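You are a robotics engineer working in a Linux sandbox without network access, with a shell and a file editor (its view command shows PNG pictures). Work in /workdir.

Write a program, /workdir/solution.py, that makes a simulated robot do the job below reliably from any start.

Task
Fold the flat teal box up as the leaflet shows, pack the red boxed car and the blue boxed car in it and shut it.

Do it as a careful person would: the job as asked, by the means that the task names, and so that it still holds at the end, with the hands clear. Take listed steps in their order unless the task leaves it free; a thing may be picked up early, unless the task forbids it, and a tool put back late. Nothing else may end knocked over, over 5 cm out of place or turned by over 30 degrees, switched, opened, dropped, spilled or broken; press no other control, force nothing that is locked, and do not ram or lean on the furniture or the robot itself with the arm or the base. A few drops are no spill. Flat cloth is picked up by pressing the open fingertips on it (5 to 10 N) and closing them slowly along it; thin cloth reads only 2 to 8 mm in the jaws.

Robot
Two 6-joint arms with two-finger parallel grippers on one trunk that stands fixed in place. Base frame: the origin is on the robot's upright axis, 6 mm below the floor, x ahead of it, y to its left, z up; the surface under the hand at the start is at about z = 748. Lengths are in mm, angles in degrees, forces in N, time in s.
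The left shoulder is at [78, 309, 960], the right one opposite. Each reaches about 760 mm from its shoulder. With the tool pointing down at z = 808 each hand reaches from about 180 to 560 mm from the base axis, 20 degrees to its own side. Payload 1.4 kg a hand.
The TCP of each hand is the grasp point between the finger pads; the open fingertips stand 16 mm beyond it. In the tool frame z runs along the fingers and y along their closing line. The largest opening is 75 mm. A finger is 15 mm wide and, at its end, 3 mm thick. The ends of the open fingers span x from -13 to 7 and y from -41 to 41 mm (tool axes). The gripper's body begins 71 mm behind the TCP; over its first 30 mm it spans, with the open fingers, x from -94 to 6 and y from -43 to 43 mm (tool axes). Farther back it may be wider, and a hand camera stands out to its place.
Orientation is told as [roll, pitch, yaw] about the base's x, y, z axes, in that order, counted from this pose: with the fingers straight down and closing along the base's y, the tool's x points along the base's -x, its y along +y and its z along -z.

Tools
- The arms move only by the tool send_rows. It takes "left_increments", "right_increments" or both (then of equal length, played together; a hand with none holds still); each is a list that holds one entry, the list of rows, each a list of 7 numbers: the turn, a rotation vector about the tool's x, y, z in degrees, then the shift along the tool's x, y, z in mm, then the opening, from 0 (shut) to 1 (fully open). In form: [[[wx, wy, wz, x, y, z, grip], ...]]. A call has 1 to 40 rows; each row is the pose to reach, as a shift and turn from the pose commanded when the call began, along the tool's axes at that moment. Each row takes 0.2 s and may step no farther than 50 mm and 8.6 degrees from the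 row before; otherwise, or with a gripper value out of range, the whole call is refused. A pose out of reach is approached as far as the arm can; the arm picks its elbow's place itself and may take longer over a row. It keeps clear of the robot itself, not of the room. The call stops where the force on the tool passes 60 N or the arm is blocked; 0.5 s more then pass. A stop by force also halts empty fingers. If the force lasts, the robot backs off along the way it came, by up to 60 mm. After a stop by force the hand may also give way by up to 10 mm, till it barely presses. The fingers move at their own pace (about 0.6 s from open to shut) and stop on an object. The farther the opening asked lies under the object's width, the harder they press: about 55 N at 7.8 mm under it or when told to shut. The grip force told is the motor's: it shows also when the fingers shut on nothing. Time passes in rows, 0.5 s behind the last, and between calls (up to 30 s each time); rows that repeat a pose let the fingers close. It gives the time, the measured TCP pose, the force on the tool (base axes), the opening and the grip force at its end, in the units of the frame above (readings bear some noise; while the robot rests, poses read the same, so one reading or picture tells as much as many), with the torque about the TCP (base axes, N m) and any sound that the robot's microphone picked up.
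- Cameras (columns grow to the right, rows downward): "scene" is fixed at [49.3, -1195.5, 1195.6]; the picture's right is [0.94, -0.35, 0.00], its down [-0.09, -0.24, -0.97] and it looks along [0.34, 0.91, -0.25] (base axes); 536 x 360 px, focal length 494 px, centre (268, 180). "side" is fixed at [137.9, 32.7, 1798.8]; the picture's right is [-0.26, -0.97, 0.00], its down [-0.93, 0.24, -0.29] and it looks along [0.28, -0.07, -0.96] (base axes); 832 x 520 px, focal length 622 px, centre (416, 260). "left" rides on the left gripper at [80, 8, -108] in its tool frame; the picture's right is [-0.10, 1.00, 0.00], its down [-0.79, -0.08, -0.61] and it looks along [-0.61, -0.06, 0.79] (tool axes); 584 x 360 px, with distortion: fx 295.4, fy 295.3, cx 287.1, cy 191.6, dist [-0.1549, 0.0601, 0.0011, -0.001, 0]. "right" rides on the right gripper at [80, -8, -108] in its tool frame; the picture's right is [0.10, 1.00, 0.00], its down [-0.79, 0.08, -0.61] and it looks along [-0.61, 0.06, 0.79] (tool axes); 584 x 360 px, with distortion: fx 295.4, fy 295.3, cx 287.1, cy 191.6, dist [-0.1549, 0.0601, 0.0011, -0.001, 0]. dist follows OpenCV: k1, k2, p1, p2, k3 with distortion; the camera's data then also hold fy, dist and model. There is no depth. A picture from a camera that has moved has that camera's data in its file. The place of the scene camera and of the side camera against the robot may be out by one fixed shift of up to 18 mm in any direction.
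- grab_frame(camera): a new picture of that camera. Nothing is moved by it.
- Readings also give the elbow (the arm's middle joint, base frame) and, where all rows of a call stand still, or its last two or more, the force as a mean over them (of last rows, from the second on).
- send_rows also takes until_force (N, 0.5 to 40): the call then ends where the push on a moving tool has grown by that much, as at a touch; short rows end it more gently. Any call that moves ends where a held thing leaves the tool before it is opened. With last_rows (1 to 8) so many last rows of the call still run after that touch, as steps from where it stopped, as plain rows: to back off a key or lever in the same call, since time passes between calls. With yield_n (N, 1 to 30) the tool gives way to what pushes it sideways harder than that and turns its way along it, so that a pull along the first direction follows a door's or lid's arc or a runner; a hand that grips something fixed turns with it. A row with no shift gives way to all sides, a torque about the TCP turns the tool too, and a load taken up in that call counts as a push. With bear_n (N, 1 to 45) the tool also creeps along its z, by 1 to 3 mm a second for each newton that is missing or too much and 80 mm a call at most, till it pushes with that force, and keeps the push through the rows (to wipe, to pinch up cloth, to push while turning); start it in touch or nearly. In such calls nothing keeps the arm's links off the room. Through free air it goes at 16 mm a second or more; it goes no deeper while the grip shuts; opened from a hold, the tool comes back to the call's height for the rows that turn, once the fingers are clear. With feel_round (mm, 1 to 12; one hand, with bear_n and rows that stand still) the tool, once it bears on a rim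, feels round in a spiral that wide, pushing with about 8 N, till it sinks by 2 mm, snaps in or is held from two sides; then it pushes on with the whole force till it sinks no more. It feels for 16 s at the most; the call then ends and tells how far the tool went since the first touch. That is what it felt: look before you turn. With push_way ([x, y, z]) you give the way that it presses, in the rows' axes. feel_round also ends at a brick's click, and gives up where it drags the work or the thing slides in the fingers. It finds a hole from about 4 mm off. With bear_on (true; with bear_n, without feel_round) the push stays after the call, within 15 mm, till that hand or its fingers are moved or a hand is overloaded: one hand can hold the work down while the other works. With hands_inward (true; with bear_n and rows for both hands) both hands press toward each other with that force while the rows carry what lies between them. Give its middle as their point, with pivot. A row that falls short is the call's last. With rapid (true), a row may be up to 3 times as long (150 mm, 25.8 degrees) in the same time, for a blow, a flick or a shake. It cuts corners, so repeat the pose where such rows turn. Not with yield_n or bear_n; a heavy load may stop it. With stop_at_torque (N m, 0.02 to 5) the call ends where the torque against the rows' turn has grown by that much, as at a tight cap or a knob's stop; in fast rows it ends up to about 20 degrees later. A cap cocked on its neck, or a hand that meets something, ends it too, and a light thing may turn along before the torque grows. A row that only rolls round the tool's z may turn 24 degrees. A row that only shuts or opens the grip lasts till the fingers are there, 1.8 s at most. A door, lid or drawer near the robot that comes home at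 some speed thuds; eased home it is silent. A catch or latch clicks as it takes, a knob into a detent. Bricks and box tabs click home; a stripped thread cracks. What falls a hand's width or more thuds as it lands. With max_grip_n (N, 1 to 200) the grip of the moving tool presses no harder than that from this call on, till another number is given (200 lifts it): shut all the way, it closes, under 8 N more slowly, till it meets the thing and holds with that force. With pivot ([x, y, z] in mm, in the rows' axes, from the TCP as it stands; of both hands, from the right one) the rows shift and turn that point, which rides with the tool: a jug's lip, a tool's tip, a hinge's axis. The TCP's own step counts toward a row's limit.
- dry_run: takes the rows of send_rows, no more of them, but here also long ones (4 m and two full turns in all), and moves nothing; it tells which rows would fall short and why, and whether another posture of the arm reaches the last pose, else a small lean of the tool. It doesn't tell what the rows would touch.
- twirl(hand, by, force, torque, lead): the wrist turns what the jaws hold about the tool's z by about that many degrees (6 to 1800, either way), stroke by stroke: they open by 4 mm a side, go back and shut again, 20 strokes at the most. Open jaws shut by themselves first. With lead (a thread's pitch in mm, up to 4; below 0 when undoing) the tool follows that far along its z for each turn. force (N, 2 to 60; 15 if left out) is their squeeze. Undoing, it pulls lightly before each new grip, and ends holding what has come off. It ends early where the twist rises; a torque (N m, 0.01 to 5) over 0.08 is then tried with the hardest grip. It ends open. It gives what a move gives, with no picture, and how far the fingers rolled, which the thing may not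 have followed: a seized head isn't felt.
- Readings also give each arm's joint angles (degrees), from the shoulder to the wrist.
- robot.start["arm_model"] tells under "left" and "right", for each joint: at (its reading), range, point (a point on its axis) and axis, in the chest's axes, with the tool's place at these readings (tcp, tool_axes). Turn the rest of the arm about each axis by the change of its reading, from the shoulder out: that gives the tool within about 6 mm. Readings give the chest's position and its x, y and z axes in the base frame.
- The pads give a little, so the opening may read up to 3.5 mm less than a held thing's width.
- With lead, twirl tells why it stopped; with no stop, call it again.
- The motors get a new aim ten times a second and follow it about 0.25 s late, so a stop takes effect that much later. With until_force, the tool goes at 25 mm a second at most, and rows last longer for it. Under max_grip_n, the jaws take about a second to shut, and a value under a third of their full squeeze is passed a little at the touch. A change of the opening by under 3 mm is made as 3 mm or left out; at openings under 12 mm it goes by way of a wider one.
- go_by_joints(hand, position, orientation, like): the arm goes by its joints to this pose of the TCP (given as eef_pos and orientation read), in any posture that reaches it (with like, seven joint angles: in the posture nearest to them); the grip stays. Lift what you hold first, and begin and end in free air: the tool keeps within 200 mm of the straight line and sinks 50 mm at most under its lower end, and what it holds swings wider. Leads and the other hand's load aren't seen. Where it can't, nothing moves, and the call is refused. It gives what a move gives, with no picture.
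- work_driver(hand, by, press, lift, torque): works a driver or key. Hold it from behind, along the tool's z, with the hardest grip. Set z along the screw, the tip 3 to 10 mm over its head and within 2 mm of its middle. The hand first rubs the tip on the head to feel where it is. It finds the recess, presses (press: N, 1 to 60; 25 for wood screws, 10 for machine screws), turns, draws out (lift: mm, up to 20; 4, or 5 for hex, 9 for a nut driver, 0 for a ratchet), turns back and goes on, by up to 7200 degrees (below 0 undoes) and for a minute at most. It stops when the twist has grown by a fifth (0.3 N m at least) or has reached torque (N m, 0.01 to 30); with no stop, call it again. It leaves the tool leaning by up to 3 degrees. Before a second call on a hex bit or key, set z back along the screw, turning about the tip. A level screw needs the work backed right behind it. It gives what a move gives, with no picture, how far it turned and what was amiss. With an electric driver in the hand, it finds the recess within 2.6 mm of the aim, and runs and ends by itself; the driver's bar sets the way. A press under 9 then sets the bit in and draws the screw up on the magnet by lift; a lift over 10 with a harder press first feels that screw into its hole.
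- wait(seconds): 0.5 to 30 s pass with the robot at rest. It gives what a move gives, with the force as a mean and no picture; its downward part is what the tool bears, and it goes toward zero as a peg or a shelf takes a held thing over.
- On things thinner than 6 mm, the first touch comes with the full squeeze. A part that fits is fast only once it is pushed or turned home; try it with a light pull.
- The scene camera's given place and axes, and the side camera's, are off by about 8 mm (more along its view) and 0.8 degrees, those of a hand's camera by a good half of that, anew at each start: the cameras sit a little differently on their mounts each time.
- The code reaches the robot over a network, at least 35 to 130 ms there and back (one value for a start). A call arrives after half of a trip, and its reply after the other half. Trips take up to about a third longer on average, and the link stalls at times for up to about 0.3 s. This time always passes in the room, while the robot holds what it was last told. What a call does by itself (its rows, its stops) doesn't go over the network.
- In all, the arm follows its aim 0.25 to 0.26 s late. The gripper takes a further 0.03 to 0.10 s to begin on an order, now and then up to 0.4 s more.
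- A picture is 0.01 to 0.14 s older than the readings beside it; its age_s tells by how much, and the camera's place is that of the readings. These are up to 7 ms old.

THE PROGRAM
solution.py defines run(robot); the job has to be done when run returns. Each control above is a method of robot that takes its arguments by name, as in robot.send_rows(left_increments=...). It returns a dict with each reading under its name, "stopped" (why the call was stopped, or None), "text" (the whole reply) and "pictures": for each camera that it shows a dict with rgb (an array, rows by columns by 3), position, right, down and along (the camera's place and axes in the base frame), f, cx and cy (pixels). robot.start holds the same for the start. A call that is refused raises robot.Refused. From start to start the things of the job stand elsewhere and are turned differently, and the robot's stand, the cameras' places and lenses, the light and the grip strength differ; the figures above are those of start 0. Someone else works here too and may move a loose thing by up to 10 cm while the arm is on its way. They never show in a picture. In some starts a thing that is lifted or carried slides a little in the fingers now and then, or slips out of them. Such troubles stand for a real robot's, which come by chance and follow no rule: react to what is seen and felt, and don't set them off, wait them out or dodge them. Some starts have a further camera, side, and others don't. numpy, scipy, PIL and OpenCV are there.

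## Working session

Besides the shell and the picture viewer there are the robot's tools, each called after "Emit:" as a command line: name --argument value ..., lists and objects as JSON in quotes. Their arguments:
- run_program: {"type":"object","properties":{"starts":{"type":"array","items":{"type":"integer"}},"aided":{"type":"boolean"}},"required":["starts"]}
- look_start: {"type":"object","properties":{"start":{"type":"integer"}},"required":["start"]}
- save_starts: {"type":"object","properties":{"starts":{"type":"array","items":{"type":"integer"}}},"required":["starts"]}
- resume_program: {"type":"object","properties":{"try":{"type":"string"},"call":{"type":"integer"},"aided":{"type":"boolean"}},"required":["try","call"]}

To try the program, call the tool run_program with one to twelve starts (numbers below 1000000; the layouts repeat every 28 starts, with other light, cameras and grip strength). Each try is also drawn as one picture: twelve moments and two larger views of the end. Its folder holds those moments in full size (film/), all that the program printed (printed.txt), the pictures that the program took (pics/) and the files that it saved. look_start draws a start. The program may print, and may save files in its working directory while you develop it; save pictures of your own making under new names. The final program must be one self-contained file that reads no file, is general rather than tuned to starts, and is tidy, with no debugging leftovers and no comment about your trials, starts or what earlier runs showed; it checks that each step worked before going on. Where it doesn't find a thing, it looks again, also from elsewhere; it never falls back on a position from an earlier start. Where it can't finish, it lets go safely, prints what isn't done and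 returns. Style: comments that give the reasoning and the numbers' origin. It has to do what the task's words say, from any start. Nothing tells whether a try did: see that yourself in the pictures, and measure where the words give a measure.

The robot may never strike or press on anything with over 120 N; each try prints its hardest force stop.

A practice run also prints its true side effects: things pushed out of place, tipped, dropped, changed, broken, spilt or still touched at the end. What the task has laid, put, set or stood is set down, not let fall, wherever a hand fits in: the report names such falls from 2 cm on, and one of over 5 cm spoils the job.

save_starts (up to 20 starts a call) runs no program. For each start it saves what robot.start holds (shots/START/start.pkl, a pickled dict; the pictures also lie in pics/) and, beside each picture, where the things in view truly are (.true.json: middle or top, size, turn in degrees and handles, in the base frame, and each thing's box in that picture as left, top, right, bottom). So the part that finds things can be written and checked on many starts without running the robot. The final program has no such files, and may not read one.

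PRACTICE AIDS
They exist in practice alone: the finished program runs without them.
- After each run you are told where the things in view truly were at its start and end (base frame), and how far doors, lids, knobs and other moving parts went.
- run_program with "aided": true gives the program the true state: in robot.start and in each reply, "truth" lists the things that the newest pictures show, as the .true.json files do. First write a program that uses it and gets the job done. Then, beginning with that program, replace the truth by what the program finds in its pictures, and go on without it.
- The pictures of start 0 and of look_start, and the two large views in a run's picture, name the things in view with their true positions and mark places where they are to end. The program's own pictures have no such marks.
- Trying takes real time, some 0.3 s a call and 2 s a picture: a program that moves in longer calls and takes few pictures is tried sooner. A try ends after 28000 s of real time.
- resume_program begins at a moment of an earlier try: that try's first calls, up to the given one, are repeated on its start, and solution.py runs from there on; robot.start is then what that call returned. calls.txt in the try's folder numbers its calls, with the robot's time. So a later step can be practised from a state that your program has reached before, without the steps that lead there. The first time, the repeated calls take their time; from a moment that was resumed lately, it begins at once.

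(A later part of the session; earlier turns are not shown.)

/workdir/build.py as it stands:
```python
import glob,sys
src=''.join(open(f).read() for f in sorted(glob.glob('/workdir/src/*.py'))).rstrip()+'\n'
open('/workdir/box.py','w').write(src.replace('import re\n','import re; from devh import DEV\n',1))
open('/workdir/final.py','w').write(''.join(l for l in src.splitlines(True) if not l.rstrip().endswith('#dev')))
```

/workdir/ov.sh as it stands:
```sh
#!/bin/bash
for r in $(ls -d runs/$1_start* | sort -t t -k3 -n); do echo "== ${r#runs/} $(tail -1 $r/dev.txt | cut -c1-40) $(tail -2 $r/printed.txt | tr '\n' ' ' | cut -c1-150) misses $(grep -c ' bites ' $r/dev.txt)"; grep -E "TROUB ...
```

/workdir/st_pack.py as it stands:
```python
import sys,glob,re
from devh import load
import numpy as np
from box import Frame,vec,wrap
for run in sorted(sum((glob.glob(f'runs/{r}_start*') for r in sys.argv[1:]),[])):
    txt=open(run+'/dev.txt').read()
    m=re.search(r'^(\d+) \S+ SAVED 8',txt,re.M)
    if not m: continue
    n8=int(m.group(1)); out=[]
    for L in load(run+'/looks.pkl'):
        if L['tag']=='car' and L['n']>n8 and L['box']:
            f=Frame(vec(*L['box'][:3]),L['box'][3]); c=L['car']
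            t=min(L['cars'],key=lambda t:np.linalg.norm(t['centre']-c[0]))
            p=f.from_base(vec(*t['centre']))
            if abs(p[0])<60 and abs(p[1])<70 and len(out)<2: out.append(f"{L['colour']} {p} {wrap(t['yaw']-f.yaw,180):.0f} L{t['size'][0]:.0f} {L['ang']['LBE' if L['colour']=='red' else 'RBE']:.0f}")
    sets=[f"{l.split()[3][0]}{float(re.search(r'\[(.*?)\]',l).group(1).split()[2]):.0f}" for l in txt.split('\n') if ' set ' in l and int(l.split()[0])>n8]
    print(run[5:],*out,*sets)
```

```bash
cd /workdir && ./ov.sh 118 170 8; python st_pack.py 118; grep -h "both\|CLINGS" runs/118_*/dev.txt | cut -c1-200
```

```text
== 118_start346 580 1036s DONE  misses 0
362 stopped in row 9 (right hand): the held thing left the tool fold_wings:1962 <genexpr>:1962 crease:1495 straddle:1553 <320 55 735 -67 1> LW33
== 118_start350 610 1034s DONE  misses 0
66 nothing is between the fingers lay_out:1911 put_aside:1377 pick_car:1328 feel_shut:320 <494 -13 741 -76 0> 
406 stopped in row 9 (right hand): the held thing left the tool fold_wings:1962 <genexpr>:1962 crease:1495 straddle:1553 <317 59 743 -69 0> LW30
== 118_start352 448 818s DONE  misses 0
== 118_start353 501 870s DONE  misses 0
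== 118_start354 508 905s DONE  misses 0
308 stopped in row 9 (right hand): the held thing left the tool fold_wings:1962 <genexpr>:1962 crease:1495 straddle:1553 <326 60 735 -67 1> LW30
== 118_start355 508 898s DONE  misses 0
19 the blank is not in sight survey:1035 <308 77 742 4 0> 
377 the back wall does not stay up fold_back_wall:1972  WT83
== 118_start356 478 873s DONE  misses 1
== 118_start357 589 1010s DONE  misses 0
68 stopped in row 33 (right hand): the held thing left the tool lay_out:1911 put_aside:1381 carry_car:1336  
== 118_start358 551 923s DONE  misses 0
== 118_start360 527 940s DONE  misses 0
== 118_start361 511 908s DONE  misses 1
288 524s NOTE ['stopped in row 13 (right hand): the arm was blocked one']
288 stopped in row 13 (right hand): the arm was blocked fold_wings:1962 <genexpr>:1962 crease:1495 straddle:1551 <387 71 739 -78 0> RW16
== 118_start387 487 918s DONE  misses 0
118_start346 red [ 6.3 30.1 17. ] 0 L89 91 blue [  8.3 -27.1  17. ] -1 L89 91 r7 b4
118_start350 red [ 1.9 27.8 16. ] 0 L90 91 blue [  2.6 -29.9  16. ] 0 L90 91 r5 b4
118_start352 red [ 2.1 30.6 14. ] 0 L93 90 blue [  5.1 -31.5  14. ] 0 L93 91 r2 b2
118_start353 red [ 3.7 30.4 15. ] 0 L82 90 blue [  3.4 -29.5  15. ] 0 L82 91 r7 b3
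118_start354 red [ 2.9 26.1 16. ] 0 L86 91 blue [  5.3 -27.5  16. ] 0 L86 90 r3 b7
118_start355 red [ 5.9 29.2 17. ] 0 L93 91 blue [ 21.3 -27.1  17. ] -2 L93 84 r9 b18 b6
118_start356 red [ 7.3 27.3 17. ] 0 L89 90 blue [  8.5 -28.6  17. ] 2 L89 91 r5 b3
118_start357 red [ 5.4 29.3 15. ] 0 L82 91 blue [  3.  -27.6  15. ] -1 L82 90 r7 b4
118_start358 red [ 4.  29.8 15. ] 1 L81 90 blue [  2.3 -30.3  15. ] 0 L81 90 r3 b3
118_start360 red [ 5.  29.7 15. ] 0 L92 90 blue [  0.8 -29.1  15. ] 0 L92 91 r5 b5
118_start361 red [ 9.7 30.6 15. ] 1 L87 91 blue [  2.6 -27.2  15. ] 0 L87 90 r8 b3
118_start387 red [ 4.4 29.5 15. ] 1 L93 91 blue [  7.3 -29.9  15. ] 0 L93 91 r2 b4
542 959s both [np.float64(0.93), np.float64(0.92)]
572 960s both [np.float64(0.95), np.float64(0.92)]
410 743s both [np.float64(0.94), np.float64(0.91)]
463 795s both [np.float64(0.93), np.float64(0.9)]
470 830s both [np.float64(0.95), np.float64(0.92)]
470 824s both [np.float64(0.88), np.float64(0.84)]
440 797s both [np.float64(0.92), np.float64(0.93)]
551 934s both [np.float64(0.95), np.float64(0.91)]
512 848s both [np.float64(0.9), np.float64(0.89)]
489 864s both [np.float64(0.91), np.float64(0.89)]
472 833s both [np.float64(0.93), np.float64(0.88)]
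448 840s both [np.float64(0.9), np.float64(0.87)]
```

```bash
cd /workdir && python build.py && wc final.py && sed -n 1,520p final.py
```

```text
  1958  12770 101108 final.py
"""Fold a flat roll-end mailer box, pack two boxed toy cars in it and shut it.

Units are mm, degrees, N and s.  The box frame has its origin on the table
under the middle of the box's floor, u toward the lid, v to the left, z up.

The arms are soft and their readings are degrees off, so the program
  * calibrates both arms against the flat blank with the hand cameras,
  * follows the box and the angle of each crease with a model of its panels,
  * pushes by adding to each command the joint deflection that the push needs.
"""
import re
from collections import namedtuple
from contextlib import suppress
from itertools import product

import cv2
import numpy as np
from scipy.ndimage import map_coordinates
from scipy.optimize import least_squares
from scipy.spatial.transform import Rotation


class Trouble(Exception):
    """A step did not come out as it should."""


def expect(condition, complaint):
    if not condition:
        raise Trouble(complaint)


# ---------------------------------------------------------------- geometry

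U, V, Z = np.eye(3)
NOTHING = np.zeros(3)


def vec(*x):
    return np.array(x, float)


def norm(v):
    return float(np.linalg.norm(v))


def sin(a):
    return np.sin(np.radians(a))


def cos(a):
    return np.cos(np.radians(a))


def atan(y, x):
    return np.degrees(np.arctan2(y, x))


def wrap(a, period=360):
    return (a + period / 2) % period - period / 2


def heading(a):
    """Level unit vector at the angle a from the first axis."""
    return vec(cos(a), sin(a), 0)


def turn(rotvec):
    return cv2.Rodrigues(np.radians(np.asarray(rotvec, float)))[0]


def rotvec(R):
    return Rotation.from_matrix(R).as_rotvec(degrees=True)


def sweep(a, b, step):
    """Values after a up to b, no farther apart than step."""
    return np.linspace(a, b, int(abs(b - a) / step) + 2)[1:]


def tool(camera, lean=0, toward=0):
    """Tool axes: fingers down, the camera's side at the heading `camera`,
    the wrist leaning by `lean` to the heading `toward`."""
    x = heading(camera)
    return turn(np.cross(Z, heading(toward)) * lean) @ np.array([x, np.cross(-Z, x), -Z]).T


class Frame(namedtuple('Frame', 'origin yaw')):
    """A level frame on the table."""

    @property
    def axes(self):
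        return turn(Z * self.yaw)

    def to_base(self, p):
        return self.origin + np.asarray(p, float) @ self.axes.T

    def from_base(self, p):
        return (p - self.origin) @ self.axes


# -------------------------------------------------------------------- arms

Pose = namedtuple('Pose', 'p R opening wrench')
OPEN = 75.0
TIP = 16.0                                  # fingertips beyond the TCP
STIFFNESS = vec(80, 80, 80, 10, 10, 10)     # N m/rad: deflection against force read
LEAD = 182                                  # a command 200 mm ahead of the tool counts as blocked
# Balls that cover a hand: x, z (tool frame) and radius.
HAND_BALLS = ((-20, -25, 45), (-44, -65, 62), (-44, -130, 42), (-44, -180, 45), (85, -120, 28), (35, -140, 25))
SHELF_EDGE = vec(168, 893)                  # x and z of the robot's own shelf under its shoulders
MID_POSTURE = vec(25, 40, 95, 45, 90, 0)
# Spread of an arm's errors: joint zeros (degrees), joint scales (degrees per
# radian), sag (degrees per N m), and the camera's mount (mm, degrees).
ERROR_SPREAD = vec(1.5, 1.5, 1.5, 4, 2, 4, .5, 1, .5, .5, .5, .2,
                   .001, .08, .1, .4, .6, .1, 4, 4, 4, .4, .4, .4)


def braced(hold, push):
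    """The hold, taking up most of the level part of the other hand's push."""
    force = -0.8 * push.wrench[:3] * (1, 1, 0)
    return hold._replace(wrench=hold.wrench + np.r_[force, np.cross(push.p - hold.p, force) * Z])


class Arm:
    """Kinematics, calibration and commanded state of one arm."""

    JOINTS = [0, 1, 3, 4, 5, 6]             # the third reading is a fixed joint
    neighbour = ()                          # the other arm where it parks
    shift = NOTHING                         # of the whole arm, from the calibration

    def __init__(self, link, name):
        self.link, self.name = link, name
        self.sign = 1 if name == 'left' else -1
        start = link.reply
        model, chest = start['arm_model'][name], vec(*start['chest position'])
        self.zero, self.range, points, axes = (
            np.array(model[k], float)[self.JOINTS] for k in ('at', 'range', 'point', 'axis'))
        self.points = points + chest
        self.axes = axes / np.linalg.norm(axes, axis=1, keepdims=True)
        self.tcp = vec(*model['tcp']) + chest
        self.tool_axes = Rotation.from_matrix(np.array(model['tool_axes']).T).as_matrix()
        self.mid_load = self.own_weight(MID_POSTURE)
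        self.errors = np.zeros(len(ERROR_SPREAD))
        self.frame = Frame(NOTHING, 0.0)    # the box frame as this arm sees it
        self.q = self.zero
        self.read(start)
        self.bias = np.zeros(6)
        self.rebase(min(OPEN, self.width))

    # Kinematics

    def chain(self, q):
        """TCP, tool axes, and a point and the axis of each joint."""
        R, t, points, axes = np.eye(3), NOTHING, [], []
        for point, axis, angle in zip(self.points, self.axes, q - self.zero):
            points.append(R @ point + t)
            axes.append(R @ axis)
            R = R @ turn(axis * angle)
            t = points[-1] - R @ point
        return R @ self.tcp + t, R @ self.tool_axes, np.array(points), np.array(axes)

    def jacobian(self, q):
        p, _, points, axes = self.chain(q)
        return np.vstack([np.cross(axes, p - points).T, axes.T])

    def inverse(self, p, R, q=None):
        """Joint angles for a tool pose, and how far they miss it."""
        if q is None:
            swing = atan(*(p - self.points[0])[1::-1])
            roll = self.sign * wrap(atan(R[1, 0], R[0, 0]) - swing - 180)
            q = vec(-self.sign * swing, 35, 90, 50, 90, roll)
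        scale = vec(1, 1, 1, 200, 200, 200)  # a radian counts as 200 mm
        for _ in range(60):
            p_now, R_now = self.chain(q)[:2]
            miss = scale * np.r_[p - p_now, np.radians(rotvec(R @ R_now.T))]
            if norm(miss) < 0.03:
                break
            J = scale[:, None] * self.jacobian(q)
            step = np.degrees(np.linalg.solve(J.T @ J + 25 * np.eye(6), J.T @ miss))
            q = q + step * min(1, 20 / abs(step).max())
        return q, norm(miss)

    def margin(self, q):
        return np.minimum(q - self.range[:, 0], self.range[:, 1] - q).min()

    # Calibration: true joint angles = readings + zero, scale and sag errors

    def own_weight(self, q):
        """Joint torques from rough link masses; only their trend matters."""
        p, R, at, axes = self.chain(q)
        centres = np.array([(at[1] + at[2]) / 2, (at[2] + at[3]) / 2, (at[3] + at[4]) / 2,
                            at[4], p + R @ vec(-40, 0, -85)])
        kg = vec(1, 1, .4, .4, .8)
        moments = [kg[max(j - 1, 0):] @ (centres[max(j - 1, 0):] - at[j]) for j in range(6)]
        return np.sum(axes * np.cross(moments, -9.81e-3 * Z), axis=1)

    def error_terms(self, q):
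        return np.array([np.ones(6), np.radians(q - MID_POSTURE), self.own_weight(q) - self.mid_load])

    def offset(self, q):
        return (self.errors[:18].reshape(3, 6) * self.error_terms(q)).sum(0)

    def pose(self, q=None):
        """Where the tool truly is, now or at other readings."""
        q = self.q if q is None else q
        p, R = self.chain(q + self.offset(q))[:2]
        return p + self.shift, R

    def mount(self, errors=None):
        """The camera's place and axes in the tool frame."""
        errors = self.errors if errors is None else errors
        axes = turn(Z * (90 + 5.59 * self.sign)) @ turn(U * -37.76)
        return vec(80, 8 * self.sign, -108) + errors[18:21], axes @ turn(errors[21:])

    def joints_for(self, pose, q=None):
        """Readings at which the tool truly has this pose, and the command
        that also makes it push with the pose's wrench."""
        true, miss = self.inverse(pose.p - self.shift, pose.R, None if q is None else q + self.offset(q))
        q = true - self.offset(true - self.offset(true))
        J = self.jacobian(q)
        give = J.T @ pose.wrench / 1000 / STIFFNESS
        for share in np.linspace(1, 0.6, 17):           # the robot won't aim into its own body
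            command = q + self.bias + share * np.degrees(give) * LEAD / max(LEAD, norm(J[:3] @ give))
            if not give.any() or self.shelf_gap(command) > 0:
                break
        expect(miss < 1 and self.margin(command) > 1, f'the {self.name} hand cannot reach {pose.p.round()}')
        return q, command

    def within_reach(self, pose):
        """The pose, leaning toward the shoulder about the fingertips if the arm is too short for it."""
        axis = np.cross(Z, heading(atan(*(self.points[0] - pose.p)[1::-1])))
        for lean in range(0, 17, 2):
            R = turn(axis * lean) @ pose.R
            leaning = pose._replace(p=pose.p + TIP * (pose.R - R)[:, 2], R=R)
            with suppress(Trouble):
                if all(self.margin(q) > 2 and q[2] > 12 for q in self.joints_for(leaning)):
                    return leaning
        return pose

    # State

    def read(self, reply):
        self.reading = vec(*reply[self.name + '_eef_pos']), vec(*reply[self.name + '_orientation'])
        R = Rotation.from_euler('xyz', self.reading[1], degrees=True).as_matrix() @ tool(180)
        # The pose is told more finely than the joint angles are.
        self.q = self.inverse(self.reading[0], R, vec(*reply[self.name + '_joint angles'])[self.JOINTS])[0]
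        self.width, self.squeeze = reply[self.name + '_grip_width'], reply[self.name + '_finger_force']

    def rebase(self, opening):
        """The robot now commands the measured pose."""
        self.sent = self.q
        self.aim = Pose(*self.pose(), opening, np.zeros(6))

    def recalibrate(self, errors, shift):
        self.errors, self.shift = errors, shift
        self.aim = Pose(*self.pose(self.sent - self.bias), self.aim.opening, np.zeros(6))

    def trim(self):
        """In free air, take part of the gap between command and reading into
        later commands; the rest is joint friction, which changes sides."""
        self.bias = self.bias + 0.4 * (self.sent - self.q - self.bias)

    # Poses and moves in the box frame

    @staticmethod
    def fingertip(R, gap, side):
        """From the TCP to the point between the fingertips, or to the tip of
        the finger that lies toward `side`."""
        return R @ vec(0, 0 if side is None else np.sign(R[:, 1] @ side) * (gap / 2 + 1), TIP)

    def at(self, point, R, gap=0, side=None, force=NOTHING, opening=None):
        """Pose with a fingertip at `point` that pushes with `force`.  The jaws
        are `gap` apart; a smaller `opening` makes them squeeze."""
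        axes = self.frame.axes
        lever, force = axes @ self.fingertip(R, gap, side), axes @ force
        return Pose(self.frame.to_base(point) - lever, axes @ R,
                    gap if opening is None else opening, np.r_[force, np.cross(lever, force)])

    def tip(self, side=None):
        p, R = self.pose()
        return self.frame.from_base(p) + self.fingertip(self.frame.axes.T @ R, self.width, side)

    def go(self, *poses, **how):
        self.link.move({self: poses}, **how)

    def travel(self, pose, rest=1):
        self.link.travel({self: pose}, rest)

    def jaws(self, opening, grip=None, rest=0):
        self.go(self.aim._replace(opening=opening), grip=grip, rest=rest)

    def nip(self, order):
        """Shut to an opening from well apart, since smaller changes are left out."""
        self.jaws(order + 7)
        self.jaws(order)
        return self.width

    def feel_shut(self, width, force):
        """Shut on a frail thing, a millimetre farther each time, until it is held with `force`.

        A force limit will not do: the jaws keep it in steps of 3 mm, which
        crush a weak carton.  They also take such a step where they end 0.5 mm
        short of an order.  As they travel whole millimetres from where they
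        last touched, the order has to be the widest that gives its millimetre.
        """
        order = None
        for _ in range(18):
            if order is None or self.squeeze > 0.35:
                free = self.nip(width + 2)
                order = free + 0.25
                for more in (0.25, 0.12, 0.06):
                    order += more * (self.nip(order + more) < free + 0.5)
                expect(self.width < order + 1.1, 'what is between the fingers stands askew')
                order -= 2.05
            order -= 1
            width = self.nip(order)
            if self.squeeze > force:
                return
        raise Trouble('nothing is between the fingers')

    @property
    def holding(self):
        return self.squeeze > 0.8 and self.width > 1

    def shove(self, point, way, R, force, limit, gap, side, holds=()):
        """Push a fingertip to a point, harder along `way` while it lags, up to
        `limit` N.  Returns the force that it took; the arm gives 5 mm per N.
        `holds` has the arm and pose of a hand that keeps the box from sliding."""
        for _ in range(5):
            push = self.at(point, R, gap, side, way * force)
            self.link.move({self: [push], **{arm: [braced(hold, push)] for arm, hold in holds}}, step=6, rest=1)
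            lag, before = (point - self.tip(side)) @ way, force
            force = min(limit, force + np.clip(lag / 5, -1, 2))
            if force < before + 0.5:
                break
        return force

    def balls(self, q):
        """Centres and radii of balls that cover the hand and the forearm."""
        p, R, joints, _ = self.chain(q)
        return ([(p + R @ vec(x, 0, z), radius) for x, z, radius in HAND_BALLS]
                + [(centre, 40) for centre in np.linspace(joints[2], joints[3], 6)])

    def shelf_gap(self, q):
        return min(norm(np.maximum(centre[::2] - SHELF_EDGE, 0)) - radius for centre, radius in self.balls(q))

    def can_reach(self, *poses, elbow=5):
        """With room to spare in the joints, the elbow bent, and clear of the shelf and the parked arm."""
        def clear(q):
            return self.shelf_gap(q) > 8 and all(norm(a - b) > r + s + 50
                                                 for (a, r), (b, s) in product(self.balls(q), self.neighbour))

        try:
            return all(self.margin(q) > 5 and q[2] > elbow and clear(q)
                       for pose in poses for q in self.joints_for(pose))
        except Trouble:
            return False


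class Link:
    """Turns poses into rows, and keeps track of what the robot was told."""

    def __init__(self, robot):
        self.robot, self.reply = robot, robot.start
        self.arms = Arm(self, 'left'), Arm(self, 'right')
        self.clicks = 0

    def call(self, control, **arguments):
        try:
            self.reply = getattr(self.robot, control)(**arguments)
        except self.robot.Refused as refusal:
            raise Trouble(f'{control} was refused: {refusal}') from None
        self.clicks += sum(sounds.count('click') for sounds in re.findall('heard:.*', self.reply['text']))
        for arm in self.arms:
            arm.read(self.reply)

    def wait(self, seconds):
        self.call('wait', seconds=seconds)

    def picture(self, arm):
        return self.robot.grab_frame(camera=arm.name)['pictures'][arm.name]

    def move(self, ways, step=30, swing=7, rest=0, **how):
        """Straight lines through the poses of each arm, in step with each
        other.  A row spans `step` mm, `swing` degrees and 2.5 N at most."""
        ways = {arm: [arm.within_reach(pose) for pose in way] for arm, way in ways.items()}
        paths = {arm: [arm.aim] for arm in ways}
        for k in range(max(map(len, ways.values()))):
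            legs = {arm: (paths[arm][-1], way[min(k, len(way) - 1)]) for arm, way in ways.items()}
            rows = max(max(norm(b.p - a.p) / step, norm(rotvec(a.R.T @ b.R)) / swing,
                           norm((b.wrench - a.wrench)[:3]) / 2.5, 1) for a, b in legs.values())
            for arm, (a, b) in legs.items():
                paths[arm] += [Pose(a.p + t * (b.p - a.p), a.R @ turn(t * rotvec(a.R.T @ b.R)),
                                    a.opening + t * (b.opening - a.opening),
                                    a.wrench + t * (b.wrench - a.wrench))
                               for t in np.linspace(0, 1, int(np.ceil(rows - 1e-6)) + 1)[1:]]
        commands = {}
        for arm, path in paths.items():
            q, commands[arm] = arm.q, []
            for pose in path[1:]:
                q, command = arm.joints_for(pose, q)
                commands[arm].append((command, pose.opening))
        self.play(commands, rest, **how)
        for arm, path in paths.items():
            arm.aim = path[-1]

    def travel(self, goals, rest=1, **how):
        """A long move through free air.  It is straight in the joints, so the
        wrist never has to roll through its stop."""
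        goals = {arm: arm.within_reach(pose) for arm, pose in goals.items()}
        self.play({arm: [(arm.joints_for(pose)[1], pose.opening)] for arm, pose in goals.items()}, rest, **how)
        for arm, pose in goals.items():
            arm.aim = pose

    @staticmethod
    def spaced(commands):
        """The joint commands, with more between those too far apart for a row."""
        rows = {arm: [(arm.sent, None)] for arm in commands}
        for step in zip(*commands.values()):
            rates = [arm.jacobian(q) @ (end - rows[arm][-1][0]) for arm, (end, _) in zip(rows, step)
                     for q in np.linspace(rows[arm][-1][0], end, 3)]
            count = 1 + int(max(max(norm(np.radians(r[:3])) / 33, norm(r[3:]) / 7.3) for r in rates))
            for arm, (end, opening) in zip(rows, step):
                rows[arm] += [(q, opening) for q in np.linspace(rows[arm][-1][0], end, count + 1)[1:]]
        return {arm: rows[arm][1:] for arm in rows}

    def play(self, commands, rest=0, grip=None):
        """Send joint commands as rows, 40 to a call."""
        todo = self.spaced({arm: rows + rows[-1:] * rest for arm, rows in commands.items()})
        options, stops = {} if grip is None else {'max_grip_n': grip}, 0
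        holding = [arm for arm in self.arms if arm.holding]
        while any(todo.values()):
            self.call('send_rows', **options, **{
                arm.name + '_increments': [self.increments(arm, rows[:40])] for arm, rows in todo.items()})
            stop = re.search('.*commanded pose is now the measured|.*out of reach.*', self.reply['text'])
            if not stop:
                for arm, rows in todo.items():
                    arm.sent, todo[arm] = rows[:40][-1][0], rows[40:]
                continue
            why, row = stop[0], re.search(r'row (\d+)', stop[0])
            todo = {arm: rows[min(int(row[1]), len(rows)) - 1 if row else 0:] for arm, rows in todo.items()}
            for arm in todo if 'out of reach' in why else self.arms:
                arm.rebase(arm.aim.opening)
                if 'out of reach' in why:   # the command stays close to the row that fell short
                    arm.sent = todo[arm][0][0]
            # Go on where a row was missed by next to nothing, or the hands still hold what they held.
            harmless = 'short by 0.0 mm' in why or 'held thing' in why and all(arm.holding for arm in holding)
            stops += 1
            expect(stops < 5 and row and harmless, why)
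            for arm in todo:
                self.resync(arm)
            todo = self.spaced(todo)

    @staticmethod
    def increments(arm, rows):
        p0, R0 = arm.chain(arm.sent)[:2]
        poses = [(arm.chain(q), np.clip(opening / OPEN, 0, 1)) for q, opening in rows]
        return [np.r_[rotvec(R0.T @ R), R0.T @ (p - p0), grip].tolist() for (p, R, _, _), grip in poses]

    def resync(self, arm):
        """Rows are relative, so a call that is cut short leaves the commanded pose
        in doubt.  An absolute move to where the hand is makes it known again."""
        q = arm.q
        self.call('go_by_joints', hand=arm.name, position=arm.reading[0].tolist(),
                  orientation=arm.reading[1].tolist(), like=list(self.reply[arm.name + '_joint angles']))
        arm.rebase(arm.aim.opening)
        arm.sent = q



# --------------------------------------------------------- model of the box

CARD = 3.0


class Panel:
    """A convex piece of card, hinged on its parent along a line that lies
    `hinge` mm from the origin toward `out`.  Positive angles fold it up."""

    def __init__(self, parent, out, hinge, outline):
        self.parent, self.out, self.hinge = parent, out, hinge
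        self.pivot, self.axis = out * hinge + Z * CARD / 2, np.cross(out, Z)
        self.corners = np.c_[outline, np.zeros(len(outline))]
        self.length = (self.corners @ out).max() - hinge
        self.sides = np.roll(self.corners, -1, axis=0) - self.corners
        normals = np.cross(self.sides, Z) / np.linalg.norm(self.sides, axis=1, keepdims=True)
        normals *= np.sign(normals[0] @ (self.corners[0] - self.corners.mean(0)))
        self.normals = np.vstack([normals, Z, -Z])
        self.limits = np.r_[np.sum(normals * self.corners, axis=1), CARD, 0]

    def covers(self, points):
        return np.all(points @ self.normals[:-2].T <= self.limits[:-2], axis=-1)


def cut_pattern():
    """The blank, as measured in rectified close-ups."""
    def both(*half):
        return list(half) + [(u, -v) for u, v in half[::-1]]

    panels = {
        'floor': Panel(None, U, 0, both((69, 76.5), (-69, 76.5))),
        'front wall': Panel('floor', -U, 69, both((-69, 77.3), (-111.9, 77.3))),
        'wall top': Panel('front wall', -U, 111.9, both((-111.9, 74), (-118.8, 74))),
        'inner wall': Panel('wall top', -U, 118.8, both((-118.8, 74), (-160.3, 71.5))),
        'back wall': Panel('floor', U, 69, both((69, 76.5), (112.1, 76.5))),
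        'lid': Panel('back wall', U, 112.1, both((112.1, 72.3), (240.5, 72.3))),
        'flap': Panel('lid', U, 240.5, both((240.5, 67), (276.3, 55))),
    }
    for side, s in (('left', 1), ('right', -1)):
        wall = side + ' wall'
        for name, parent, out, hinge, outline in (
                (' wall', 'floor', s * V, 76.5, [(-66.5, 76.5), (66.5, 76.5), (66.5, 120), (-66.5, 120)]),
                (' front ear', wall, -U, 65.6, [(-65.6, 80), (-65.6, 118.2), (-102, 118.2), (-121, 108), (-121, 80)]),
                (' back ear', wall, U, 65.6, [(65.6, 80), (65.6, 118), (98, 118), (116.3, 108), (116.3, 80)]),
                (' tab', 'inner wall', -U, 160.3, [(-160.3, 59.5), (-163.2, 59.5), (-163.2, 25.5), (-160.3, 25.5)]),
                (' slot', 'floor', U, 0, [(-64.6, 24), (-59.6, 24), (-59.6, 60.3), (-64.6, 60.3)]),
                (' wing', 'lid', s * V, 71.8, [(120, 71.8), (234, 71.8), (222, 106.8), (157, 106.8),
                                               (145, 100.5), (135, 94), (126, 85.5), (121.5, 79)])):
            panels[side + name] = Panel(parent, out, hinge, np.array(outline) * (1, s))
        panels[side + ' slot'].limits[-2] += 0.05       # a slot is drawn as a patch on the floor
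```

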